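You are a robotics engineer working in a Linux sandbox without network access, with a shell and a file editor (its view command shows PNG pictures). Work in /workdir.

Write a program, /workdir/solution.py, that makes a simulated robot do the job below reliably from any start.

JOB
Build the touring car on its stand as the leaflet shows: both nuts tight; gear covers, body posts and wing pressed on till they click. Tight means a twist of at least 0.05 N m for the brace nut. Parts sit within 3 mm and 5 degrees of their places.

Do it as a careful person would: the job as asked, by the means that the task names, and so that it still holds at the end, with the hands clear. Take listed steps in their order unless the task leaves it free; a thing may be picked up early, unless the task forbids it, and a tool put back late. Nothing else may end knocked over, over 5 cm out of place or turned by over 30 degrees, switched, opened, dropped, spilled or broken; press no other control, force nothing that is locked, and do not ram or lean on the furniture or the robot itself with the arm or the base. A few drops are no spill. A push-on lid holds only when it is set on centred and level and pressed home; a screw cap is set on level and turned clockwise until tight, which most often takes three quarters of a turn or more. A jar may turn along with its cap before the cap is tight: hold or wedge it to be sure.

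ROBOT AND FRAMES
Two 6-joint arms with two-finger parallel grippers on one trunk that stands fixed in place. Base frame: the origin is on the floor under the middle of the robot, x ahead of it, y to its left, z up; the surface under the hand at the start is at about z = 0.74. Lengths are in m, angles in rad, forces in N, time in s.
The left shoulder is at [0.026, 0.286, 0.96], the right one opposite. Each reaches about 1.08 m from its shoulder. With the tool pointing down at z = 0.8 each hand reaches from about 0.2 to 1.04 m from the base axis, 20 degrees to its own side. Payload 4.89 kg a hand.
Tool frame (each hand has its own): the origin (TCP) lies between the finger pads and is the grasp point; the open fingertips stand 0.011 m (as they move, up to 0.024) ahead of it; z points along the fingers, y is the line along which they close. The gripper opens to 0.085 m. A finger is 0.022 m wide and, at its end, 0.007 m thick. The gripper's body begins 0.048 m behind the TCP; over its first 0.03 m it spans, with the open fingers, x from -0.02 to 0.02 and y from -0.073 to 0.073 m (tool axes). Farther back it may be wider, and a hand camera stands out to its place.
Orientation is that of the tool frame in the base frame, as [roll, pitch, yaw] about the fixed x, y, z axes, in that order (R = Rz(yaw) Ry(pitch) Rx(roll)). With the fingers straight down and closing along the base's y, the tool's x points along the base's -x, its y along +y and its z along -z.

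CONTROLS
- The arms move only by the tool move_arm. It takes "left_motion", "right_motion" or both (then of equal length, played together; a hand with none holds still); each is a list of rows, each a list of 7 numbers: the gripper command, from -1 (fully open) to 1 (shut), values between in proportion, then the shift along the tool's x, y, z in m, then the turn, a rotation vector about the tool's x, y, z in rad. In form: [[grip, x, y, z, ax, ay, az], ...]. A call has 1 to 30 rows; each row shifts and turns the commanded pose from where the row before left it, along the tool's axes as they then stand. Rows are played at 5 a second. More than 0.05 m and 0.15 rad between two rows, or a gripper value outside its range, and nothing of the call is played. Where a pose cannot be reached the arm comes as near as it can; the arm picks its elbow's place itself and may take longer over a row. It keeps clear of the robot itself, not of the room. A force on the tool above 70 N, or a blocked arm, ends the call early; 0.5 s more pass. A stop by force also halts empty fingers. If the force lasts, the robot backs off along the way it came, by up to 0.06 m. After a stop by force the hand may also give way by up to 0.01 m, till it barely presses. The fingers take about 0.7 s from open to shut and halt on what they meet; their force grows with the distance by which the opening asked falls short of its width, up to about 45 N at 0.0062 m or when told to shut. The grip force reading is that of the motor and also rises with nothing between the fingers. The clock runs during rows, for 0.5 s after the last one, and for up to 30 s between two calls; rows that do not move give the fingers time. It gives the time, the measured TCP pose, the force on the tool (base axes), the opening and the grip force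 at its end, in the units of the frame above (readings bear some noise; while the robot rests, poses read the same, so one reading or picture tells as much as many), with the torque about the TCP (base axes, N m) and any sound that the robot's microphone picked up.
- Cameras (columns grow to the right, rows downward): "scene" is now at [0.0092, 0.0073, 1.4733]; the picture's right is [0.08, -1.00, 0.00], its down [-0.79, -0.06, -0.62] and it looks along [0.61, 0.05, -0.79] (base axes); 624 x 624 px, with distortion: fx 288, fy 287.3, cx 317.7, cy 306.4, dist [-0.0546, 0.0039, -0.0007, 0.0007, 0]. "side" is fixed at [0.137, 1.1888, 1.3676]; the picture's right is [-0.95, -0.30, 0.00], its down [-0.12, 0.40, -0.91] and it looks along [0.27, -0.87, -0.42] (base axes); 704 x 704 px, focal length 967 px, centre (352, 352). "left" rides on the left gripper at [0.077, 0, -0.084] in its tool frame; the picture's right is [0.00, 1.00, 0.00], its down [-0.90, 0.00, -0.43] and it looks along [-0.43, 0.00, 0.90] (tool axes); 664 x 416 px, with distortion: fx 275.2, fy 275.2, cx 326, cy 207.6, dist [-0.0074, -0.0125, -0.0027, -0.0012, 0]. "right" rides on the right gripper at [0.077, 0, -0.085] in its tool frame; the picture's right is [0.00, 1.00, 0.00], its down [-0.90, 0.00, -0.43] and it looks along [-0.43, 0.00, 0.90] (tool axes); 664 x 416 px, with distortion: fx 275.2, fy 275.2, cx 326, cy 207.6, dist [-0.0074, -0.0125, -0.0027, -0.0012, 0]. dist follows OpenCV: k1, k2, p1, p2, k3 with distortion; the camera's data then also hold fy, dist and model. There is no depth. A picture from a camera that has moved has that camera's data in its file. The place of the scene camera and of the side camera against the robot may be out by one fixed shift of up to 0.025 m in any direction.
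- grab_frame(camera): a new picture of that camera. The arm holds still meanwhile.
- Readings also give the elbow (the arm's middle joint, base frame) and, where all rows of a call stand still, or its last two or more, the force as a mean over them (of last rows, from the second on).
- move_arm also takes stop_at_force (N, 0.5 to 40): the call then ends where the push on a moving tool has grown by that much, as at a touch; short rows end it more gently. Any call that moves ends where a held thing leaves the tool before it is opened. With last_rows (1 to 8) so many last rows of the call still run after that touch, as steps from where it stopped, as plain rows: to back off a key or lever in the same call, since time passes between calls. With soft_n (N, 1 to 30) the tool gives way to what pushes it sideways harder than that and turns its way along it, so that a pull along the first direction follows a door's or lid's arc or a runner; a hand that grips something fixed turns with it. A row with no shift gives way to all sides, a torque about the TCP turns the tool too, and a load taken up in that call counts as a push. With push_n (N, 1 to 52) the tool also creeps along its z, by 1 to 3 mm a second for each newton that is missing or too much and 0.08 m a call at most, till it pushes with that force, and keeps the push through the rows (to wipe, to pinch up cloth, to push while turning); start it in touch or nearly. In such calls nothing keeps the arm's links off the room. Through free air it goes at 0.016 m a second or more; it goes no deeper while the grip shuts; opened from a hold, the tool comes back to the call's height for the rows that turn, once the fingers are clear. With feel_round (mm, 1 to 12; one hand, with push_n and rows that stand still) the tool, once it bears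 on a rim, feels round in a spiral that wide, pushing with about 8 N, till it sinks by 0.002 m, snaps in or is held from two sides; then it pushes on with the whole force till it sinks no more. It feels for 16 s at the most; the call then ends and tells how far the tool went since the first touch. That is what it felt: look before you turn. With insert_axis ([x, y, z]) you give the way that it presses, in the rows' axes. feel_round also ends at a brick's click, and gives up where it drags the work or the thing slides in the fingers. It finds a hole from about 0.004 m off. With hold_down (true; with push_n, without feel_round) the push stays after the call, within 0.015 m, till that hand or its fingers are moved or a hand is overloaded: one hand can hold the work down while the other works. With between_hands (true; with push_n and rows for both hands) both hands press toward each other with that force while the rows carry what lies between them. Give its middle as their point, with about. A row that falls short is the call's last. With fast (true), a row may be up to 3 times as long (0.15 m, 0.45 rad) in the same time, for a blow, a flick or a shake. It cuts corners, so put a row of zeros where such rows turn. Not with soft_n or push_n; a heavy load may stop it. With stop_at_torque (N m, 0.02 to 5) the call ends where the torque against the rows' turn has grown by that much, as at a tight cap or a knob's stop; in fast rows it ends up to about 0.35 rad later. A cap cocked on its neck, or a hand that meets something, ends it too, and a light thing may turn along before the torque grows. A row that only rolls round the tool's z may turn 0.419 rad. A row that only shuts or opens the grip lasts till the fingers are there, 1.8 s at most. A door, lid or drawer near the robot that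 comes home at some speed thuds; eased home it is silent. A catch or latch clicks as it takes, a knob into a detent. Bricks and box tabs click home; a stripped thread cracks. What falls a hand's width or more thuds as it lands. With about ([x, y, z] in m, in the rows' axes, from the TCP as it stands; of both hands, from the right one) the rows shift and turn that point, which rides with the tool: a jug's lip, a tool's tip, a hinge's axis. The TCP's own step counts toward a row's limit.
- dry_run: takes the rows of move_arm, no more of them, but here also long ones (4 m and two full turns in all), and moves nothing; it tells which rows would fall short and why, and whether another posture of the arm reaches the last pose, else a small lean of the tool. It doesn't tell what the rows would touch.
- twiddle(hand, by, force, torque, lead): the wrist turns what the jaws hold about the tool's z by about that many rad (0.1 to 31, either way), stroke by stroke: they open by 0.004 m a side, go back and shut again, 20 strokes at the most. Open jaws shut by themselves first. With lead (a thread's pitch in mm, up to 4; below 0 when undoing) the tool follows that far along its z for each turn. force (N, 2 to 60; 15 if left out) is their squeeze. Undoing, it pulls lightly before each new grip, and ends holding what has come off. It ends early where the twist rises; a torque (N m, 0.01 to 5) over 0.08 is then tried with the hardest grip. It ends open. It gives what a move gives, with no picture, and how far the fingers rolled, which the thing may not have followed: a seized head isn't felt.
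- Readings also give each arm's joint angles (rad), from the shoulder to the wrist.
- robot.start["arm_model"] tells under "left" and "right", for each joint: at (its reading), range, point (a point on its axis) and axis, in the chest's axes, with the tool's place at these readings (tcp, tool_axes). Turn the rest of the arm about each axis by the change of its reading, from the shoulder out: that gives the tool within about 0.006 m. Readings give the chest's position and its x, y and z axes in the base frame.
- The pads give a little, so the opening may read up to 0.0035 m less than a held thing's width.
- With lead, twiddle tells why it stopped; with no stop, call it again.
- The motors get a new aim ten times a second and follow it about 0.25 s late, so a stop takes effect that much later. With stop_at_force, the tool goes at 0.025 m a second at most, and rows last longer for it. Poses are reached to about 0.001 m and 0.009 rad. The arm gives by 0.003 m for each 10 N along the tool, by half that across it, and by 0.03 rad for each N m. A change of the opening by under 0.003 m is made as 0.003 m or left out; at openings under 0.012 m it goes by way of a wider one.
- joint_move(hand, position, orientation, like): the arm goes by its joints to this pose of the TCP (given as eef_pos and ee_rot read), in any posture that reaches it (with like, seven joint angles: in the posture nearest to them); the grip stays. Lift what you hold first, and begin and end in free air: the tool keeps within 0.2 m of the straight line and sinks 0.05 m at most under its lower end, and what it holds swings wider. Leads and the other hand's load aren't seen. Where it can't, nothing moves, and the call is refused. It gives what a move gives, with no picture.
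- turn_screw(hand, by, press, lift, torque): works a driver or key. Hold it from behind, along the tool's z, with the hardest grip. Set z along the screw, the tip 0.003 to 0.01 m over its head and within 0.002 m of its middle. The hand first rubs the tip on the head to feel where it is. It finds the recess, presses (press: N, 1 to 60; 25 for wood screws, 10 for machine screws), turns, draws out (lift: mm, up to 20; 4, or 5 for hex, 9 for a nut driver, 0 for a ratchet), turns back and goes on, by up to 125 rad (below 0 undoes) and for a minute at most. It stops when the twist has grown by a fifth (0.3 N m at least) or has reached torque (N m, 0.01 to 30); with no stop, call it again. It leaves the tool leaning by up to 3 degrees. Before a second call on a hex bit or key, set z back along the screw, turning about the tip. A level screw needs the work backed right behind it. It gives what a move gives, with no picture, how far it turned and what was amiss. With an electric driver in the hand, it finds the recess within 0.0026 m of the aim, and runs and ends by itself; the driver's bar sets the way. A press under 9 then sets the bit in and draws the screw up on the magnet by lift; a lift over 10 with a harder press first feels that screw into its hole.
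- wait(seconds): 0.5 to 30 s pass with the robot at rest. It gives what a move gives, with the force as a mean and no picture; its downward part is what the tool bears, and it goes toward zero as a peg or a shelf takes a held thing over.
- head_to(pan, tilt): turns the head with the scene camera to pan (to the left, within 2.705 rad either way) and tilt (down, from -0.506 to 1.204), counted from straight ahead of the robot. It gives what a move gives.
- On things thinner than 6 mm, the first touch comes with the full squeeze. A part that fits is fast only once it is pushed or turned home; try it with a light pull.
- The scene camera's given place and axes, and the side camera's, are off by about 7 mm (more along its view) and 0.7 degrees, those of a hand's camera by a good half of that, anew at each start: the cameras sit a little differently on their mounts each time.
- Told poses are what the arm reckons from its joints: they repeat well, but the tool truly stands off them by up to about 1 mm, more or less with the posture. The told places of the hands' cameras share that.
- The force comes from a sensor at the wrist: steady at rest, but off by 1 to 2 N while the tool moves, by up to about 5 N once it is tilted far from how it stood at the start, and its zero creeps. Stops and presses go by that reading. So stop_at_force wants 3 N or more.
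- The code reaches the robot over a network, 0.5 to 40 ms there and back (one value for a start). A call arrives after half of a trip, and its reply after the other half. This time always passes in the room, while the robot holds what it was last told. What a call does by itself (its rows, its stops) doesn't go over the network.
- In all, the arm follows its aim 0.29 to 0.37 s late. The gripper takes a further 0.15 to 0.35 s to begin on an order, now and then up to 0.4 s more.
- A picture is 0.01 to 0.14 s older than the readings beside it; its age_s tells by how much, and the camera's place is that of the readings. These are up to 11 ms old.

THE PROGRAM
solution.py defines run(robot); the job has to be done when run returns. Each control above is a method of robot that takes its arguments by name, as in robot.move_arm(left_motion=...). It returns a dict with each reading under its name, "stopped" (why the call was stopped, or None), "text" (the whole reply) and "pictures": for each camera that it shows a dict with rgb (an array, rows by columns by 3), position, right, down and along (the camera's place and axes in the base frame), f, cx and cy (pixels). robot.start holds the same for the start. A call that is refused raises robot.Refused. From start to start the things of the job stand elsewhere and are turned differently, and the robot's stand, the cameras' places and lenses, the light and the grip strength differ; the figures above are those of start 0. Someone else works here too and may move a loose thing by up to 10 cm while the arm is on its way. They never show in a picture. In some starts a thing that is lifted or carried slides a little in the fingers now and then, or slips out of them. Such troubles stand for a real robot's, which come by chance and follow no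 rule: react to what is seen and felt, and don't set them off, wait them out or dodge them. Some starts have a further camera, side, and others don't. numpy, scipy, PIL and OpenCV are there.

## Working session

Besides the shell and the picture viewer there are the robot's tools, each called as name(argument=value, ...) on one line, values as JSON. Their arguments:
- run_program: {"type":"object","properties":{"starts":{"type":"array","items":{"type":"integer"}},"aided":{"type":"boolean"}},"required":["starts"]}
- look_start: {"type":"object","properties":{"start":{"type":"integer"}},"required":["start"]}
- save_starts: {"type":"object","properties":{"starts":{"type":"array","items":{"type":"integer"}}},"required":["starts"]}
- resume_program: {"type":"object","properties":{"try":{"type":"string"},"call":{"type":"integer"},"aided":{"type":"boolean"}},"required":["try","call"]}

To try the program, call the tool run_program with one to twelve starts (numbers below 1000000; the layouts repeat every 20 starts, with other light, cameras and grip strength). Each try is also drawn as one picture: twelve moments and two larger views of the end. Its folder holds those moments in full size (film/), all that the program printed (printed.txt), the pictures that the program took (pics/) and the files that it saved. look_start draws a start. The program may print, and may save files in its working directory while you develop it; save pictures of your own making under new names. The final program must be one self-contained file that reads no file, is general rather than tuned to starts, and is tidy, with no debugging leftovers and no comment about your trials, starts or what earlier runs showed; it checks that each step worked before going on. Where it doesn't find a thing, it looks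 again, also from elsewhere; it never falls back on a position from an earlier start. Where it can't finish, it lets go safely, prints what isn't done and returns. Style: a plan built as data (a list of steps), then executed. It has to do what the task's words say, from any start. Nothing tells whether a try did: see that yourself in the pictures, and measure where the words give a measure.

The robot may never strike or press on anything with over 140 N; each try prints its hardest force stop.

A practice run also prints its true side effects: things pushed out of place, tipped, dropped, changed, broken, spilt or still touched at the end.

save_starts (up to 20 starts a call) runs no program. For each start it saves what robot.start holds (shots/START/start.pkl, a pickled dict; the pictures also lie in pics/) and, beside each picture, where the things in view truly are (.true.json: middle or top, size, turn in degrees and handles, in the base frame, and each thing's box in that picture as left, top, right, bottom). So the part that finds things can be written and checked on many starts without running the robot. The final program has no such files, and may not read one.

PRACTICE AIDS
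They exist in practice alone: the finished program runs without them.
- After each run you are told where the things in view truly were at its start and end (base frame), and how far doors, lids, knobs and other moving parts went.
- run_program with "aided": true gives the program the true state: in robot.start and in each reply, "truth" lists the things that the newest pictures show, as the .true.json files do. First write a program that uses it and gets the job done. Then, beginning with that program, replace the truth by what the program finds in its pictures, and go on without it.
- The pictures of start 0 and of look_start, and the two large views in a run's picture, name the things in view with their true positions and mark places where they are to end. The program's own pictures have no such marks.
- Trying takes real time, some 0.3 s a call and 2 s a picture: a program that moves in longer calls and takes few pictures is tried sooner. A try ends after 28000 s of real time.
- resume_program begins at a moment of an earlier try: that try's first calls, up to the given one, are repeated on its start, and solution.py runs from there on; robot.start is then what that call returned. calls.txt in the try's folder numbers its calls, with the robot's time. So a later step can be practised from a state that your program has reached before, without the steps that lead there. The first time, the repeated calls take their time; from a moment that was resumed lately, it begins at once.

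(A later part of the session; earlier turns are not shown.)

```bash
cd /workdir && cat src/e_find.py
```

```text
# ---------------------------------------------------------------------------
# Finding parts by their colours
# ---------------------------------------------------------------------------

RING = np.ones((7, 7), np.uint8)
LIKELY, SURE = 0.46, 0.55


def covered(view, things, height):
    """The pixels taken by the fingers and by those solids of the things that stand higher than the height."""
    canvas = np.zeros(view.clear.shape, np.uint8)
    for shape, pose in things:
        corners = moved(pose, shape.corners)
        local = moved(inverse(view.pose), corners)
        pixels = view.project(local)
        for span in shape.spans:
            if corners[span, 2].max() > height and local[span, 2].min() > 5:
                fill(canvas, pixels[span], 1)
    return (cv2.dilate(canvas, np.ones((5, 5), np.uint8)) > 0) | ~view.clear


class Likeness:
    """Scores poses of a shape near a place by painting it into views: the overlap of its colours with those
    seen (0 to 1), where the key colour counts most. Channel 0 of the maps holds any of its colours, channel 1
    the key colour and the last two the others."""

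    def __init__(self, shape, key, views, things, place, grain=1.1):
        self.shape = shape
        colours = [key] + sorted({s.colour for s in shape.solids} - {key})
        self.paints = [(255, *(255 * (c == s.colour) for c in colours)) for s in shape.solids]
        self.views = []
        for view in views:
            maps = np.dstack([view.colour(c) for c in (colours * 4)[:4]])[..., [3, 0, 1, 2]].copy()
            maps[..., 0] = maps.max(axis=2) * ~covered(view, things, -math.inf)
            maps[covered(view, things, place[2])] = (0, 90, 90, 90)
            detail = view.focal[0] / np.linalg.norm(view.pose[:3, 3] - place)
            scale = min(1, 1 / (detail * grain))
            maps = cv2.resize(maps, None, fx=scale, fy=scale, interpolation=cv2.INTER_AREA)
            self.views.append((view, inverse(view.pose), maps, scale, (detail * scale) ** -2))

    def __call__(self, pose, count=None):
        matched, total = np.zeros(2), np.full(2, 1e-9)
        for view, to_camera, maps, scale, weight in self.views[:count]:
            local = to_camera @ pose
            pixels = (view.project(moved(local, self.shape.corners)) + 0.5) * scale - 0.5
            left, top, width, height = cv2.boundingRect(pixels.astype(np.float32)) + np.array([-3, -3, 6, 6])
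            if max(width, height) > 1000:
                return 0
            pixels = ((pixels - (left, top)) * 16).astype(np.int32)
            canvas = np.zeros((height, width, 4), np.uint8)
            for k in np.argsort(-np.square(moved(local, self.shape.centres)).sum(axis=1)):
                cv2.fillConvexPoly(canvas, cv2.convexHull(pixels[self.shape.spans[k]]), self.paints[k], cv2.LINE_8, 4)
            area = np.array(cv2.sumElems(canvas)[:2])
            seen = maps[max(0, top):max(0, top + height), max(0, left):max(0, left + width)]
            canvas = canvas[max(0, -top):, max(0, -left):][:seen.shape[0], :seen.shape[1]]
            sums, inside, spilt = np.zeros(4), 0, 0
            if seen.size:
                sums, inside = np.array(cv2.sumElems(seen & canvas)), cv2.sumElems(canvas)[:2]
                spilt = cv2.sumElems(seen & seen[..., :1] & cv2.dilate(canvas, RING) & ~canvas)[:2]
            matched += weight * ([sums[1:].sum(), sums[1]] + 0.35 * (area - inside))
            total += weight * (area + spilt)
        return (matched / total).mean()

    def slide(self, pose, eye, rises):
        """The best of the poses that lie higher by these rises on the ray to the eye."""
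        ray = eye - moved(pose, self.shape.middle)
        return max((shifted(pose, rise * ray / ray[2]) for rise in rises), key=self)

    def climb(self, pose, steps, freedoms, axes=None):
        """The best pose nearby, as (score, pose). Freedoms 0 to 2 are shifts along the axes (level ones unless
        given) and 3 to 5 turns about them."""
        if axes is None:
            long = pose[:3, np.argmax((self.shape.high - self.shape.low) * np.hypot(pose[0, :3], pose[1, :3]))]
            axes = turn(Z, math.atan2(long[1], long[0]))
        frame = pose_of(moved(pose, self.shape.middle), axes)
        riding = inverse(frame) @ pose
        squares = np.square(np.ptp(moved(riding, self.shape.corners), axis=0))
        moves = np.diag(1 / np.r_[1, 1, 1, np.sqrt(squares.sum() - squares) / 3 + 4])
        best = self(pose)
        for step in steps:
            for _ in range(6):
                before = best
                for freedom in freedoms:
                    for _ in range(2):
                        trial = nudged(frame, step * moves[freedom])
                        if (score := self(trial @ riding)) > best:
                            frame, best = trial, score
                            break
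                        moves[freedom] *= -1
                if best < before + 0.004:
                    break
        return best, frame @ riding


def blobs(kind, view, things, height):
    """Places at that height where the view shows a patch of the part's key colour, of about its size."""
    mask = (view.colour(kind.key) > 110) & ~covered(view, things, height - 5)
    mask = cv2.morphologyEx(mask.astype(np.uint8), cv2.MORPH_OPEN, np.ones((3, 3), np.uint8))
    _, _, stats, centres = cv2.connectedComponentsWithStats(mask)
    found = []
    for count, centre in zip(stats[1:, cv2.CC_STAT_AREA], centres[1:]):
        if count > 12:
            place = view.ground_point(centre, height)
            ray = moved(inverse(view.pose), place)
            share = count * ray[2] ** 3 / np.linalg.norm(ray) / view.focal.prod() / kind.key_area
            if 0.15 < share < 3.5:
                found.append((abs(math.log(share)), place, view, centre))
    return found


def best_views(views, place, things, count):
    """Up to so many views that show the place well, from different sides."""
    rays = {}
    for view in views:
        eye = view.pose[:3, 3]
        around = place + 9 * np.vstack([np.eye(3), -np.eye(3)[:2]])
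        seen = view.shows(view.pixels(around))
        for shape, pose in things:
            seen &= ~shape.hides(moved(inverse(pose), eye), moved(inverse(pose), around), slack=12)
        if seen.sum() > 1:
            rays[view] = (place - eye, seen.mean())
    chosen = []

    def worth(view):
        ray, seen = rays[view]
        novel = min([angle_between(ray, rays[other][0]) for other in chosen] + [0.5])
        return seen ** 2 * (0.2 + novel) / np.linalg.norm(ray) ** 2

    while len(chosen) < min(count, len(rays)):
        chosen.append(max((view for view in rays if view not in chosen), key=worth))
    return chosen


def resting_guesses(kind, view, pixel, level):
    """All the ways in which the part can lie at that level with its key colour at the pixel."""
    guesses = []
    for up in kind.ups:
        x, y, _ = view.ground_point(pixel, level + (kind.key_point - kind.shape.corners).dot(up).max())
        round_top = kind.spin is not None and abs(kind.spin @ up) > 0.99
        yaws = np.arange(0, 1 if round_top else 180 if kind.twin and abs(up[2]) > 0.99 else 360, 15) * DEG
        guesses += [kind.resting(up, yaw, [x, y, level]) for yaw in yaws]
    return guesses


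def hole_evidence(shape, pose, views):
    """Whether the views show a dark spot wherever a small hole of the shape faces them (-1 to 1)."""
    evidence, ring = [], np.array([(math.cos(k), math.sin(k), 0) for k in range(6)])
    for view, (centre, normal, diameter) in itertools.product(views, shape.marks):
        eye, centre = moved(inverse(pose), view.pose[:3, 3]), np.array([centre], float)
        if diameter < 9 and unit(eye - centre[0]) @ normal > 0.25 and not shape.hides(eye, centre)[0]:
            pixels = view.pixels(moved(pose, centre + np.vstack([0.2 * ring, 0.85 * ring]) @ swing(Z, normal).T * diameter))
            if view.shows(pixels).all():
                column, row = np.rint(pixels).astype(int).T
                inner, outer = np.log(view.rgb[row, column] + 10.0).mean(axis=1).reshape(2, -1)
                evidence.append(2 * ramp(np.sort(outer)[1] - inner.min(), 0.35, 0.4) - 1)
    return sum(evidence) / max(len(evidence), len(views))


def recognise(kind, views, bench, things, guesses, eye, rises=range(-12, 17, 4)):
    """The guess that matches best once it is refined, as (score, pose); the guesses look right from the eye but
    may be off in height. The part is taken to lie in one of its resting ways, upright above all, unless
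    another pose matches clearly better."""
    likeness = Likeness(kind.shape, kind.key, views, things, moved(guesses[0], kind.shape.middle))
    ranked = sorted(((likeness(pose, 2), pose) for pose in guesses), key=lambda pair: -pair[0])
    lifted, first = max(((likeness.slide(pose, eye, rises), pose) for _, pose in ranked[:6]), key=lambda pair: likeness(pair[0]))
    if abs((way := lifted[:3, 3] - first[:3, 3])[2]) > 5:
        ranked += [(likeness(pose, 2), pose) for pose in (shifted(guess, way) for guess in guesses)]
        ranked.sort(key=lambda pair: -pair[0])
    starts = []
    for score, pose in ranked:
        kin = [other for other in starts if kind.apart(pose[2, :3], other[2, :3]) < 5 * DEG]
        if (score > max(0.15, (0.7 if kin else 0.55) * ranked[0][0]) and len(kin) < 2 + 2 * (len(starts) < 6)
                and all(misfit(kind, pose, other)[1] > 40 * DEG or abs(pose[2, 3] - other[2, 3]) > 5 for other in kin)):
            starts.append(pose)
    flat = sorted((likeness.climb(pose, (3, 1.5), (0, 1, 5)) for pose in starts), key=lambda pair: -pair[0])
    flat = [pose for rank, (score, pose) in enumerate(flat) if score > max(0.25, flat[0][0] - 0.16)
            and (rank < 3 or all(kind.apart(pose[2, :3], other[2, :3]) > 5 * DEG for _, other in flat[:rank]))]
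    chosen = flat[:2] + [pose for pose in flat[2:] if pose[2, 2] > 0.99][:1]
    raised = [likeness.climb(likeness.slide(pose, eye, (0, -3, 3, -6, 6)), (1.5,), (2, 0, 1, 5))[1] for pose in chosen]
    tilted = [likeness.climb(pose, (3, 1.5), (3, 4, 2, 0, 1, 5))[1] for pose in raised]
    swept = []
    if flat and kind.shape.radius < 20:
        centred = [shifted(pose, (moved(flat[0], kind.key_point) - moved(pose, kind.key_point)) * [1, 1, 0]) for pose in guesses]
        swept = sweep(kind.shape, centred, grid((2.1, 0.7), (2.1, 0.7), (2, 1)), views, things, 4)
    fits = [fit(kind.shape, pose, views, (3, 3, 3, tilt, tilt, 0.15), things)
            for poses, tilt in ((flat + raised + swept, 1e-4), (raised + tilted, 0.15)) for pose in poses]
    results, edges = [(0, guesses[0])], max([len(agreement) for _, agreement in fits], default=1)
    for pose, agreement in fits:
        up, support = pose[2, :3], gap(kind.shape, pose, [(ROOM, bench.mat)] + things, 4, enough=-5)
        score = 0.5 * (likeness(pose) + 0.3 + (agreement - 0.3).sum() / edges) - 0.02 * max(0, abs(support) - 1.5)
        score += 0.025 + 0.02 * any(kind.apart(up, rest) < 0.3 * DEG for rest in kind.ups) + (0.05 if kind.plain else 0.012) * (up[2] - 1)
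        results.append((score + 0.04 * hole_evidence(kind.shape, pose, views), pose))
    return max(results, key=lambda pair: pair[0])


def alike(kind, pose, other):
    """The pose, turned within the part's symmetry to come nearest to the other."""
    options = [pose, pose @ pose_of(rot=turn(Z, math.pi))][:1 + kind.twin]
    if kind.spin is not None:
        options = [pose_of(p[:3, 3], swing(other[:3, :3] @ kind.spin, p[:3, :3] @ kind.spin) @ other[:3, :3]) for p in options]
    return max(options, key=lambda p: np.sum(p[:3, :3] * other[:3, :3]))


def misfit(kind, pose, other):
    """How far apart two poses of a part are: the distance of its middles and the angle."""
    pose = alike(kind, pose, other)
    return (np.linalg.norm(moved(pose, kind.shape.middle) - moved(other, kind.shape.middle)),
            np.linalg.norm(rotvec(inverse(other) @ pose)))


def search(kind, views, bench, things, count=1, raised=0, expected=None):
    """The likeliest poses of a part among the things as (score, pose), best first. raised is how far over
    the mat it is thought to lie; an expected pose is tried first."""
    height = bench.mat[2, 3] + raised + kind.key_point[2] - kind.shape.low[2]
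    seeds = [seed for view in views for seed in blobs(kind, view, things, height) if bench.holds(seed[1])]
    tried, results = [], []
    if expected is not None:
        key, lowest = moved(expected, kind.key_point), moved(expected, kind.shape.corners)[:, 2].min()
        level = lowest if lowest > bench.level(key) + 12 else bench.level(key)
        guesses = [expected] + resting_guesses(kind, views[0], views[0].pixels(key[None])[0], level)
        results.append(recognise(kind, views, bench, things, guesses, views[0].pose[:3, 3]))
    for _, place, view, pixel in sorted(seeds, key=lambda s: s[0] + np.linalg.norm(s[1] - s[2].pose[:3, 3]) / 150):
        if len(tried) > count + 7 or sum(score > SURE for score, _ in results) >= count:
            break
        explained = any(score > LIKELY and kind.shape.nearest(moved(inverse(pose), place[None]), 12) < 12
                        for score, pose in results)
        if not explained and all(np.linalg.norm(place - other) > 12 for other in tried):
            tried.append(place)
            if chosen := best_views(views, place, things, 3):
                guesses = resting_guesses(kind, view, pixel, bench.level(place) + raised)
                results.append(recognise(kind, chosen, bench, things, guesses, view.pose[:3, 3]))
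    distinct = []
    for score, pose in sorted(results, key=lambda pair: -pair[0]):
        if all(misfit(kind, pose, other)[0] > 10 for _, other in distinct):
            distinct.append((score, pose))
    return distinct


# ---------------------------------------------------------------------------
# The chassis, and the true places of the cameras
# ---------------------------------------------------------------------------

def spot_chassis(view, height):
    """The rough pose of the chassis, whose red posts and studs stand out, as (score, pose)."""
    mask = (view.colour('red') > 110) & view.clear
    _, _, stats, centres = cv2.connectedComponentsWithStats(mask.astype(np.uint8))
    largest = np.argsort(-stats[1:, cv2.CC_STAT_AREA])[:14] + 1
    places = [view.ground_point(centres[k], height + 36) for k in largest]
    if not places:
        return 0, None
    likeness = Likeness(CHASSIS, 'red', [view], [], places[0], grain=3)
    guesses = [pose_of(place - 36 * Z, turn(Z, yaw * DEG)) @ pose_of((-x, -y, 0))
               for place in places for yaw in range(0, 360, 10) for x, y in ((-32, -35), (60, -35))]
    climbs = [likeness.climb(pose, (8, 4, 2), (0, 1, 5)) for pose in sorted(guesses, key=likeness)[-6:]]
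    return max(climbs, key=lambda pair: pair[0])


def calibrate(hand, views, car):
    """Corrects the place of the hand's camera so that its views agree about the chassis.
    Gives the chassis' pose and how far the views still disagree (1 is usual)."""
    def errors(steps):
        mount, pose = nudged(hand.told_mount, steps[:6]), nudged(car, steps[6:])
        apart = [offset(local, inverse(view.tool @ mount) @ pose) / np.repeat((0.4, 0.002), 3) for view, local in zip(views, seen)]
        return np.concatenate(apart + [steps / np.repeat((5, 0.01, 15, 0.03), 3)])

    steps = np.zeros(12)
    for reaches in ((8, 6, 4, 3, 2), (5, 3, 2, 1.5), (3, 2, 1.5, 1.5)):
        pose, seen = nudged(car, steps[6:]), []
        for view in views:
            starts = [pose]
            if not steps.any():
                likeness = Likeness(CHASSIS, 'red', [view], [], pose[:3, 3] + 30 * Z)
                starts.append(likeness.climb(pose, (6, 3, 1.5), (0, 1, 2, 5))[1])
            fits = [fit(CHASSIS, start, [view], (5, 5, 5, 0.02, 0.02, 0.02), reaches=reaches) for start in starts]
            seen.append(inverse(view.pose) @ max(fits, key=lambda pair: pair[1].mean())[0])
        result = least_squares(errors, steps, loss='soft_l1', x_scale=np.repeat((1, 0.005, 1, 0.005), 3))
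        steps, hand.mount = result.x, nudged(hand.told_mount, result.x[:6])
    return nudged(car, steps[6:]), math.sqrt(np.mean(result.fun[:-12] ** 2))


def mat_colour(views, bench):
    """The colour of the mat in these views, which all other colours are judged against."""
    grid = moved(bench.mat, [(x, y, 0) for x in range(-340, 341, 8) for y in range(-236, 85, 8)])
    samples = []
    for view in views:
        pixels = view.pixels(grid)
        column, row = np.rint(pixels[view.shows(pixels)]).astype(int).T
        samples.append(view.rgb[row, column])
    samples = np.vstack(samples).astype(np.float32)
    bright = samples[samples[:, 1] > np.percentile(samples[:, 1], 40)]
    return np.median(bright / bright[:, 1:2], axis=0) * np.float32(np.percentile(bright[:, 1], 30))
```

```bash
cd /workdir && cat src/f_grasp.py src/g_scout.py
```

```text
# ---------------------------------------------------------------------------
# Choosing how to take a part and where to bring it
# ---------------------------------------------------------------------------

# Where the pads can bear on each part: the axis they close along and the box between them.
PINCHES = dict(
    battery=[(1, (-36, 36), (-15, 15), (2, 19)), (0, (-36, 36), (-15, 15), (2, 19)), (2, (-36, 36), (-15, 15), (0, 19))],
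    brace=[(1, (-18, 18), (-4, 4), (4, 12)), (1, (-50, 50), (-7, 7), (0, 4))],
    nut=[(1, (-1, 1), (-8, 8), (3, 13)), (2, (-3, 3), (-3, 3), (0, 13))],
    control=[(1, (-15, 15), (-13, 13), (0, 18)), (0, (-15, 15), (-13, 13), (0, 20)), (2, (-15, 15), (-13, 13), (0, 20))],
    servo=[(1, (-7.5, 7.5), (-16, 16), (0, 27)), (0, (-7.5, 7.5), (-16, 16), (0, 27))],
    receiver=[(1, (-10, 10), (-13, 13), (2, 16)), (0, (-10, 10), (-13, 13), (2, 16)), (2, (-10, 10), (-13, 13), (0, 16))],
    motor=[(0, (-22, 32), (-5, 5), (-6, 6)), (1, (-22, 22), (-14, 14), (-1, 1))],
    axle=[(0, (-3, 3), ys, (-1, 1)) for ys in ((-58, -17), (17, 58))],
    shaft=[(1, (-70, 50), (-3, 3), (-1, 1))],
    cover=[(1, (-26, 26), (-20, 20), (0, 12.5)), (0, (-26, 26), (-20, 20), (0, 12.5))],
    deck=[(1, (-20, 20), (-5, 5), (3, 13)), (1, (-60, 60), (-11, 11), (0, 3))],
    post=[(1, (-1, 1), (-6.5, 6.5), (0, 19)), (2, (-2, 2), (-2, 2), (0, 32))],
    wing=[(0, (-9, 21), (-46, 46), (22, 31)), (1, (-5.6, 7), (-9.3, 9.3), (0, 19))],
    bumper=[(0, (-14, 11), (-32, 32), (0, 16)), (2, (-10, 11), (-30, 30), (0, 16))],
)
HALF_TURN = pose_of(rot=turn(Z, math.pi))
APPROACH = 26  # how far from a part the hand takes its last look
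STEEPEST = 56 * DEG  # the tool's greatest lean


@dataclass(eq=False)
class Grasp:
    """A pose of the tool in a part's frame, the width between the pads, and a cost for its weaknesses."""
    tool: np.ndarray
    width: float
    cost: float


@dataclass(eq=False)
class Move:
    """How a hand is to take a part that lies at the pose, and where it is to leave it: at the target, which is
    a resting place in the base frame if aside, else a seat in the car's frame."""
    hand: Hand
    pose: np.ndarray
    grasp: Grasp
    opening: float
    pull: np.ndarray
    target: np.ndarray
    release: float
    aside: bool


@functools.cache
def grasps_at(kind, pinch, along):
    """The grasps of one pinch in which the fingers point along the given direction of the part."""
    axis, *spans = pinch
    close, width = np.eye(3)[axis], np.ptp(spans[axis])
    frame = np.c_[cross(close, along), close, along]
    grid = [[np.mean(span)] if k == axis else np.linspace(*span, round(np.ptp(span) / 1.5) + 1) for k, span in enumerate(spans)]
    (us, middles, vs), mass = (np.array(list(itertools.product(*grid))) @ frame).T, kind.mass_point @ frame
    start = np.clip(mass[0], us.min(), us.max()) if np.ptp(us) > 12 else us.mean()
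    found = []
    for centre in start + np.array([0, -2, 2, -4, 4, -8, 8, -14, 14, -22, 22, -30, 30, -38, 38]):
        under = np.abs(us - centre) < 10
        for depth in (2.5, 3.5, 5, 6, 7, 9, 12, 16) if under.any() and np.ptp(us[under]) > min(5.5, np.ptp(us) - 0.1) else ():
            tip = vs[under].min() + depth
            held = under & (vs < tip - 0.9)
            u, v = us[held], vs[held]
            extent, bearing = math.hypot(u.max() - u.min(), v.max() - v.min()), u.mean()
            cost = (0.09 * max(0, 9 - depth) ** 2 + 0.02 * depth + 25 / (extent + 2)
                    + 0.05 * (bearing - centre) ** 2 + 0.08 * abs(bearing - mass[0]))
            found.append(Grasp(pose_of(frame @ [centre, middles[0], tip - tip_reach(width)], frame), width, cost))
    return found


def grasps(kind, up):
    """The grasps in which the tool doesn't lean too far while that direction of the part points up."""
    found = []
    for pinch in PINCHES[kind.name]:
        for angle in range(0, 360, 15):
            along = turn(np.eye(3)[pinch[0]], angle * DEG) @ (X if pinch[0] == 2 else -Z)
            if along @ up < -math.cos(STEEPEST):
                found += grasps_at(kind, pinch, tuple(along))
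    return found


@functools.cache
def encloses(kind, grasp):
    """Whether the fingers get round the part without touching it elsewhere."""
    return gap(gripper_shape(round(grasp.width + 2)), grasp.tool, [(kind.shape, np.eye(4))], 0.5) > 0.2


def equivalents(kind, pose):
    """The poses in which the part looks the same; one that is round about a level axis keeps its z up."""
    if kind.spin is None:
        return [pose, pose @ HALF_TURN][:1 + kind.twin]
    axis, top = pose[:3, :3] @ kind.spin, X if kind.spin[2] else Z
    up = unit(np.cross(np.cross(axis, Z + 0.03 * X * (abs(axis[2]) > 0.99)), axis))
    level = pose_of(pose[:3, 3], np.c_[axis, up, np.cross(axis, up)] @ np.c_[kind.spin, top, np.cross(kind.spin, top)].T)
    if kind.spin[2]:
        return [level @ pose_of(rot=turn(Z, angle * DEG)) for angle in range(0, 360, 30 if abs(axis[2]) > 0.7 else 180)]
    return [level, level @ HALF_TURN][:1 + kind.twin]


def backed(tool):
    return tool @ pose_of(-APPROACH * Z)


def lean(tool):
    return math.acos(np.clip(-tool[2, 2], -1, 1))


def finger_room(tools, width, things, margins):
    """The best opening for the fingers at these tool poses and a cost for its tightness. The first of the things
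    is the room, whose surfaces they may come nearer to."""
    def clearance(opening, others, least):
        for tool in tools:
            least = gap(gripper_shape(round(opening)), tool, others, least, enough=0.8) if least > 0.8 else least
        return least

    ground, play, opening = clearance(width, things[:1], 3), 0, width
    for margin in margins if ground > 0.8 and clearance(width, things[1:], 1) > 0.8 else ():
        if margin / 2 > play and width + margin <= OPEN and clearance(width + margin, things[:1], 1) > 0.8:
            clear = clearance(width + margin, things[1:], min(margin / 2, 4))
            play, opening = max((play, opening), (clear + 0.01 * margin, width + margin))
    return opening, 6 / play + 3 / ground - 2.45 if play > 0.9 else math.inf


def arm_room(hand, tools, bench, things):
    """Whether the arm reaches the tool poses, and higher up, with its wrist and camera clear."""
    return (all(hand.reaches(tool, bench.mat[2, 3]) for tool in tools + [shifted(tools[-1], 50 * Z)])
            and all(gap(*shape, things, 7) > 6 for tool in tools for shape in hand.arm(tool)))


def way_out(kind, pose, things):
    """The level pull, mostly none, after which the part can be lifted freely."""
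    def tightest(ways):
        return min(gap(kind.shape, shifted(pose, way), things, 2, enough=-3) for way in ways)

    rises, now = np.outer((3, 6, 12, 24), Z), tightest([Z])
    if tightest(rises) > min(now, 1.2) - 0.8:
        return np.zeros(3)
    for length in (4, 8, 12, 18, 26):
        pulls = [length * turn(Z, angle * DEG) @ X + Z for angle in range(0, 360, 30)]
        room, pull = max(((tightest(pull + rises), pull) for pull in pulls
                          if tightest([0.5 * pull, pull]) > min(now, 0.6) - 0.5), key=lambda pair: pair[0], default=(0, None))
        if room > 1.9:
            return pull
    return np.zeros(3)


def free_places(bench, kind, things):
    """Places on the mat between the two arms and away from the car, the roomiest first."""
    points = np.vstack([moved(at, shape.points[::3]) for shape, at in things[1:]])[:, :2]
    places = moved(bench.mat, [(x, y, 0) for x in range(-280, 281, 14) for y in range(-220, -69, 14)
                               if y < -100 - kind.shape.radius * (abs(x) < 200)])
    room = np.minimum(KDTree(points).query(places[:, :2])[0], kind.shape.radius + 45)
    return places[np.argsort(0.08 * np.abs(places[:, 1]) - room)[:50]]


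def restings(bench, things, places, hand, kind, grasp, up):
    """A way to lay the part down at one of the places with that side up, as (cost, pose, opening to let go).
    Where the fingers would meet the mat first, it is let go from a little higher."""
    fingers = moved(grasp.tool, gripper_shape(round(grasp.width)).corners)
    drop, release = max(0, (kind.shape.corners @ up).min() - (fingers @ up).min() + 1), min(OPEN, grasp.width + 10)
    for place, yaw in itertools.product(places, (0, 180, 90, 270, 45, 135, 225, 315)) if drop < 7 else ():
        target = kind.resting(up, heading(bench.car) + yaw * DEG, place + drop * Z)
        target = shifted(target, (place - moved(target, kind.shape.middle)) * [1, 1, 0])
        tools = [target @ grasp.tool, shifted(target @ grasp.tool, 20 * Z)]
        if (not bench.wariness(tools[0]) and arm_room(hand, tools, bench, things) and gap(kind.shape, target, things[1:], 8) > 7
                and gap(gripper_shape(round(release)), tools[0], things[1:], 5) > 4):
            return [(1.5 * drop, target, release)]
    return []


class Planner:
    """Finds the cheapest moves for a loose part."""

    def __init__(self, bench, hands, part):
        self.bench, self.hands, self.kind = bench, hands, part.kind
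        self.things = bench.obstacles(but=part)
        self.pull = way_out(part.kind, part.pose, bench.things(but=part))
        poses = equivalents(part.kind, part.pose)
        self.options = [(grasp.cost + 5 * lean(pose @ grasp.tool) ** 2, pose, grasp)
                        for pose in poses[:(len(poses) + 1) // 2] for grasp in grasps(part.kind, pose[2, :3])]

    def to_seat(self, seat, fussy):
        """The move that brings the part straight to its seat, if there is one; if fussy, only with a firm grasp."""
        steepest = 1 * DEG if seat.screwed else 16 * DEG if fussy else 46 * DEG
        options = [(cost + 9 * lean(grasp.tool) ** 2, pose, grasp, seat) for cost, pose, grasp in self.options
                   if lean(grasp.tool) < steepest and grasp.cost < (6 if fussy else 12)
                   and not (seat.screwed and abs(grasp.tool[0, 3]) > 0.1)]
        return self.cheapest(options, self.seatings, aside=False)

    def aside(self):
        """The move to a free place within reach of both hands, where the part lies upright or else on its side."""
        places = free_places(self.bench, self.kind, self.things)
        for ups in ([Z], [X, -X, Y, -Y]):
            ups = [up for up in ups if any(self.kind.apart(up, rest) < 15 * DEG for rest in self.kind.ups)]
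            options = [(cost + 5 * angle_between(-up, grasp.tool[:3, 2]) ** 2, pose, grasp, up)
                       for cost, pose, grasp in self.options for up in ups
                       if abs(up @ grasp.tool[:3, 1]) < 0.1 and up @ grasp.tool[:3, 2] < -math.cos(STEEPEST)]
            ends = lambda hand, grasp, up, _: restings(self.bench, self.things, places, hand, self.kind, grasp, up)
            if move := self.cheapest(options, ends, aside=True):
                return move
        return None

    def cheapest(self, options, ends, aside):
        best, bound = None, math.inf
        for cost, pose, grasp, end in sorted(options, key=lambda option: option[0]):
            if cost + 1 > bound:
                break
            tool = pose @ grasp.tool
            takers = [(hand, flip) for hand in self.hands for flip in (np.eye(4), HALF_TURN)
                      if hand.reaches(tool @ flip, self.bench.mat[2, 3])]
            if not takers or not encloses(self.kind, grasp):
                continue
            way = [tool, backed(tool), shifted(tool, self.pull + 10 * Z)]
            opening, tightness = finger_room(way, grasp.width, self.things, (12, 7, 4))
            for hand, flip in takers:
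                if cost + tightness < bound and arm_room(hand, [at @ flip for at in way], self.bench, self.things):
                    held = Grasp(grasp.tool @ flip, grasp.width, grasp.cost)
                    so_far = cost + tightness + hand.strain(tool @ flip) + self.bench.wariness(tool @ flip)
                    for more, target, release in ends(hand, held, end, bound - so_far):
                        if so_far + more < bound:
                            bound = so_far + more
                            best = Move(hand, pose, held, opening, self.pull, target, release, aside)
        return best

    def seatings(self, hand, grasp, seat, bound):
        """A way to seat the part with this grasp, as (cost, pose in the car's frame, opening to let go)."""
        found = []
        for target in seat.poses:
            tool = target @ grasp.tool
            if hand.reaches(self.bench.car @ tool, self.bench.mat[2, 3]):
                eye = (tool @ hand.mount)[:3, 3]
                outlook = 0.015 * math.hypot(eye[0] - 0.7 * target[0, 3], eye[1]) + 0.02 * max(0, 70 - eye[2] + tool[2, 3])
                found.append((outlook + hand.strain(self.bench.car @ tool) + self.bench.wariness(self.bench.car @ tool), target))
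        for cost, target in sorted(found, key=lambda pair: pair[0]):
            tools = [self.bench.car @ shifted(target, way) @ grasp.tool for way in [np.zeros(3), *seat.way]]
            if cost < bound:
                release, tightness = finger_room(tools, grasp.width, self.things, (8, 4))
                if cost + tightness < bound and arm_room(hand, tools, self.bench, self.things):
                    bound = cost + tightness
                    yield bound, target, release
# ---------------------------------------------------------------------------
# Getting about the bench and looking at it
# ---------------------------------------------------------------------------

MAT_HEIGHT = 748
LOOKOUTS = [(730, 0, 0), (680, 100, -25), (680, -100, 25), (800, 0, 20), (600, 0, -20)]  # x, y, bearing
CALIBRATION_VIEWS = [(0, -10, 40), (0, 40, 40), (-90, 38, 0), (-90, -5, 0), (90, -5, 0), (90, 38, 0)]  # bearing, slant, y
SURVEY_SPOTS = [(30, 110), (-90, 110), (-210, 110), (-210, 320), (-90, 320), (30, 320)]  # from the chassis


def lowest(things):
    return min(moved(pose, shape.corners)[:, 2].min() for shape, pose in things)


def highest(things):
    return max(moved(pose, shape.corners)[:, 2].max() for shape, pose in things)


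class Scout:
    """Moves the hands over the bench, one at a time, and keeps track of what lies there."""

    def __init__(self, robot):
        self.hands = [Hand(robot, side) for side in ('left', 'right')]
        self.bench = None

    def clearance(self, hand, poses, limit):
        things = self.bench.obstacles()
        return min(gap(shape, at, things, limit) for pose in poses for shape, at in hand.body(pose))

    def overhead(self, hand, pose):
        """The pose, drawn back by the freest way till hand and load are higher than everything on the mat."""
        rise = highest(self.bench.things()) + 12 - lowest(hand.body(pose))
        if rise < 2:
            return pose
        ways = [Z] if lean(pose) < 5 * DEG else [Z, (Z + pose[:3, 2] / pose[2, 2]) / 2, pose[:3, 2] / pose[2, 2]]
        if len(ways) > 1:
            rises = np.arange(6, rise, 12).tolist() + [rise]
            ways.sort(key=lambda way: -self.clearance(hand, [shifted(pose, up * way) for up in rises], 3))
        return shifted(pose, rise * ways[0])

    def rise(self, hand):
        if (top := self.overhead(hand, hand.aim)) is not hand.aim:
            hand.follow(hand.line(hand.aim, top), tolerance=30)

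    def cross_over(self, hand, goal):
        """Moves a raised hand to the goal, by a detour toward the robot if the room is in the way."""
        for back, up in sorted(itertools.product((0, 70, 140, 210), (0, 25, 50)), key=sum):
            turns = [hand.drawn_in(shifted(end, (-back, 0, up))) for end in (hand.aim, goal)]
            stops = [hand.aim, *turns, goal] if back + up else [hand.aim, goal]
            poses = [pose for a, b in itertools.pairwise(stops) for pose in hand.line(a, b)]
            if self.clearance(hand, poses[1:-1] or poses, 6) > min(5, self.clearance(hand, [hand.aim, goal], 6) - 0.5):
                return hand.follow(poses, tolerance=5)
        raise Trouble(f'the {hand.side} hand has no free way')

    def park(self, hand):
        if np.linalg.norm(hand.aim[:3, 3] - hand.home[:3, 3]) > 20:
            self.rise(hand)
            self.cross_over(hand, hand.home)

    def travel(self, hand, goal, opening=None, alone=True):
        """Brings the hand up, across and down to the goal; if alone, the other hand gets out of the way first."""
        for other in self.hands if alone else ():
            if other is not hand:
                self.park(other)
        self.rise(hand)
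        if opening is not None and abs(opening - hand.asked) > 1:
            hand.grip(opening)
        top = self.overhead(hand, goal)
        self.cross_over(hand, hand.drawn_in(top))
        if np.linalg.norm(hand.aim[:3, 3] - goal[:3, 3]) > 1 and hand.creep(goal, 8, still=1):
            raise Trouble(f'the {hand.side} hand met something on its way down', goal)

    def outlook(self, hand, target, bearing, slant, distance):
        """A pose for a view of the target that the arm reaches with room to spare, or None."""
        for pose in hand.leaned(hand.view_pose(target, bearing * DEG, slant * DEG, distance), target):
            if hand.reaches(pose, self.bench.mat[2, 3]):
                body = hand.arm(pose) + [(gripper_shape(round(OPEN)), pose)]
                free = all(gap(*shape, self.bench.obstacles(), 16) > 15 for shape in body)
                return pose if free and not self.bench.wariness(pose) else None
        return None

    def look_from(self, hand, poses):
        views = []
        for pose in poses:
            if pose is not None:
                self.travel(hand, pose, OPEN)
                views.append(hand.look())
        return views

    def measure_up(self, hand):
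        """Calibrates the hand's camera on the chassis; tells whether the chassis truly is there."""
        centre = self.bench.car[:3, 3]
        views = self.look_from(hand, [self.outlook(hand, centre + (0, hand.sign * y, 25), bearing, slant, 200)
                                      for bearing, slant, y in CALIBRATION_VIEWS])
        if len(views) < 3:
            return False
        car, disagreement = calibrate(hand, views, self.bench.car)
        agreement = fit(CHASSIS, car, views, (1, 1, 1, 0.01, 0.01, 0.01))[1].mean()
        note('calibrated', hand.side, car[:3, 3], offset(hand.told_mount, hand.mount)[:3], disagreement, agreement)  #dbg
        keep('cal', views, [(CHASSIS, car)])  #dbg
        if disagreement > 2.5 or agreement < 0.3:
            return False
        self.bench = Bench(car)
        hand.calibrated, hand.mat_colour = True, mat_colour(views, self.bench)
        return True

    def find_chassis(self):
        left, right = self.hands
        right.go(right.home)
        for x, y, bearing in LOOKOUTS:
            pose = left.view_pose(np.array([x, y, MAT_HEIGHT]), bearing * DEG, 25 * DEG, 450)
            self.travel(left, pose) if self.bench else left.go(pose)
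            score, car = spot_chassis(left.look(), MAT_HEIGHT)
            note('chassis', score, car is not None and car[:3, 3], car is not None and heading(car) / DEG)  #dbg
            if score > 0.33 and car[0, 1] > 0:
                self.bench = Bench(car)
                if all(self.measure_up(hand) for hand in self.hands):
                    return
        raise Trouble('the chassis is not to be found')

    def survey(self, bearing, slant):
        """Pictures of the whole bench."""
        views = []
        for hand in sorted(self.hands, key=lambda hand: hand.aim is hand.home or hand.sign * hand.aim[1, 3] > 550):
            targets = [self.bench.mat[:3, 3] + (x, hand.sign * y, 0) for x, y in SURVEY_SPOTS]
            views += self.look_from(hand, [self.outlook(hand, target, hand.sign * bearing, slant, 265) for target in targets])
        return views

    def review(self, views, first=None, levels=(0,)):
        """Forgets loose parts that the views don't show where they were, and looks for all that are missing."""
        bench = self.bench
        for part in bench.parts:
            if part.pose is not None and not part.fitted:
                place, things = moved(part.pose, part.kind.shape.middle), bench.things(but=part)
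                chosen = best_views(views, place, things, 2)
                if len(chosen) > 1 and Likeness(part.kind.shape, part.kind.key, chosen, things, place)(part.pose) < 0.2:
                    note('  forget', part.kind.name)  #dbg
                    part.pose, part.last_seen = None, place
        for raised, kind in itertools.product(levels, KINDS.values()):
            missing = sorted((p for p in bench.parts if p.kind is kind and p.pose is None), key=lambda p: p is not first)
            if missing and (not raised or first in missing):
                for part, (score, pose) in zip(missing, search(kind, views, bench, bench.things(), len(missing), raised)):
                    note('  found', kind.name, score, where(bench, kind, pose), raised)  #dbg
                    if score > LIKELY:
                        part.pose = pose
        keep('review', views, bench.things())  #dbg

    def take_stock(self):
        """Finds the chassis, then the parts."""
        self.find_chassis()
        bench, views = self.bench, self.survey(0, 10)
        bench.mat = fit(FIXTURES, bench.mat, views, (2, 2, 0.5, 1e-4, 1e-4, 0.01), [(CHASSIS, bench.car)])[0]
        self.review(views)

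    def hunt(self, part):
        """Finds a missing part: round the place where it was last, else anywhere on the bench."""
        if part.last_seen is not None:
            target = np.r_[part.last_seen[:2], self.bench.mat[2, 3]]
            hand = self.hands[int(target[1] < 0)]
            poses = [self.outlook(hand, target, *way, 270) for way in ((-70, 35), (0, 0), (70, 35), (0, 35))]
            self.review(self.look_from(hand, poses), part, (0, 24, 44, 62))
        for bearing, slant in ((0, 10), (60, 32), (-60, 32)):
            if part.pose is None:
                self.review(self.survey(bearing, slant), part, (0, 24, 44, 62))
        if part.pose is None:
            raise Lost(f'the {part.kind.name} is not to be found')

    def close_views(self, shape, pose, things, hand=None):
        """Two near pictures that show the shape well from different sides."""
        target, points = moved(pose, shape.middle), moved(pose, shape.points[::len(shape.points) // 40 + 1])
        long = pose[:3, np.argmax(shape.high - shape.low)]
        hand, options = hand or self.hands[int(target[1] < 0)], []
        near = [(other, inverse(at)) for other, at in things
                if np.linalg.norm(moved(at, other.middle) - target) < other.radius + shape.radius + 100]
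        for bearing, slant in itertools.product(range(-180, 180, 30), (-18, 10, 38)):
            if (tool := self.outlook(hand, target, bearing, slant, max(175, 1.5 * shape.radius))) is not None:
                eye = (tool @ hand.mount)[:3, 3]
                hidden = sum(other.hides(moved(to, eye), moved(to, points)) for other, to in near) > 0
                ray = unit(target - eye)
                worth = 1 - np.mean(hidden) - 0.25 * abs(long @ ray) * (shape.radius > 60)
                options.append((tool, worth, ray - 0.6 * long * (long @ ray), hand.posture(tool)[2]))
        now = hand.posture(hand.aim)[2]
        pair = max(itertools.permutations(options, 2), default=options, key=lambda two: (
            two[0][1] * two[1][1] * min(np.linalg.norm(two[0][2] - two[1][2]), 0.7)
            + 0.02 * two[0][1] - 0.012 * (abs(two[0][3] - now) + abs(two[1][3] - two[0][3]) + abs(two[1][3]))))
        return self.look_from(hand, [option[0] for option in pair])

    def locate(self, part):
        """Measures the pose of a loose part from near by."""
        kind = part.kind
        for _ in range(4):
            if part.pose is None:
                self.hunt(part)
            things, expected = self.bench.things(but=part), part.pose
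            views = self.close_views(kind.shape, expected, things)
            score, part.pose = search(kind, views, self.bench, things, expected=expected)[0] if views else (0, expected)
            note('  located', kind.name, score, where(self.bench, kind, part.pose), misfit(kind, part.pose, expected))  #dbg
            keep('locate ' + kind.name, views, [(kind.shape, part.pose), (kind.shape, expected)])  #dbg
            if score < LIKELY:
                part.pose, part.last_seen = None, expected[:3, 3]
            elif misfit(kind, part.pose, expected)[0] < 15:
                return
        raise Trouble(f'the {kind.name} is not to be made out')
```

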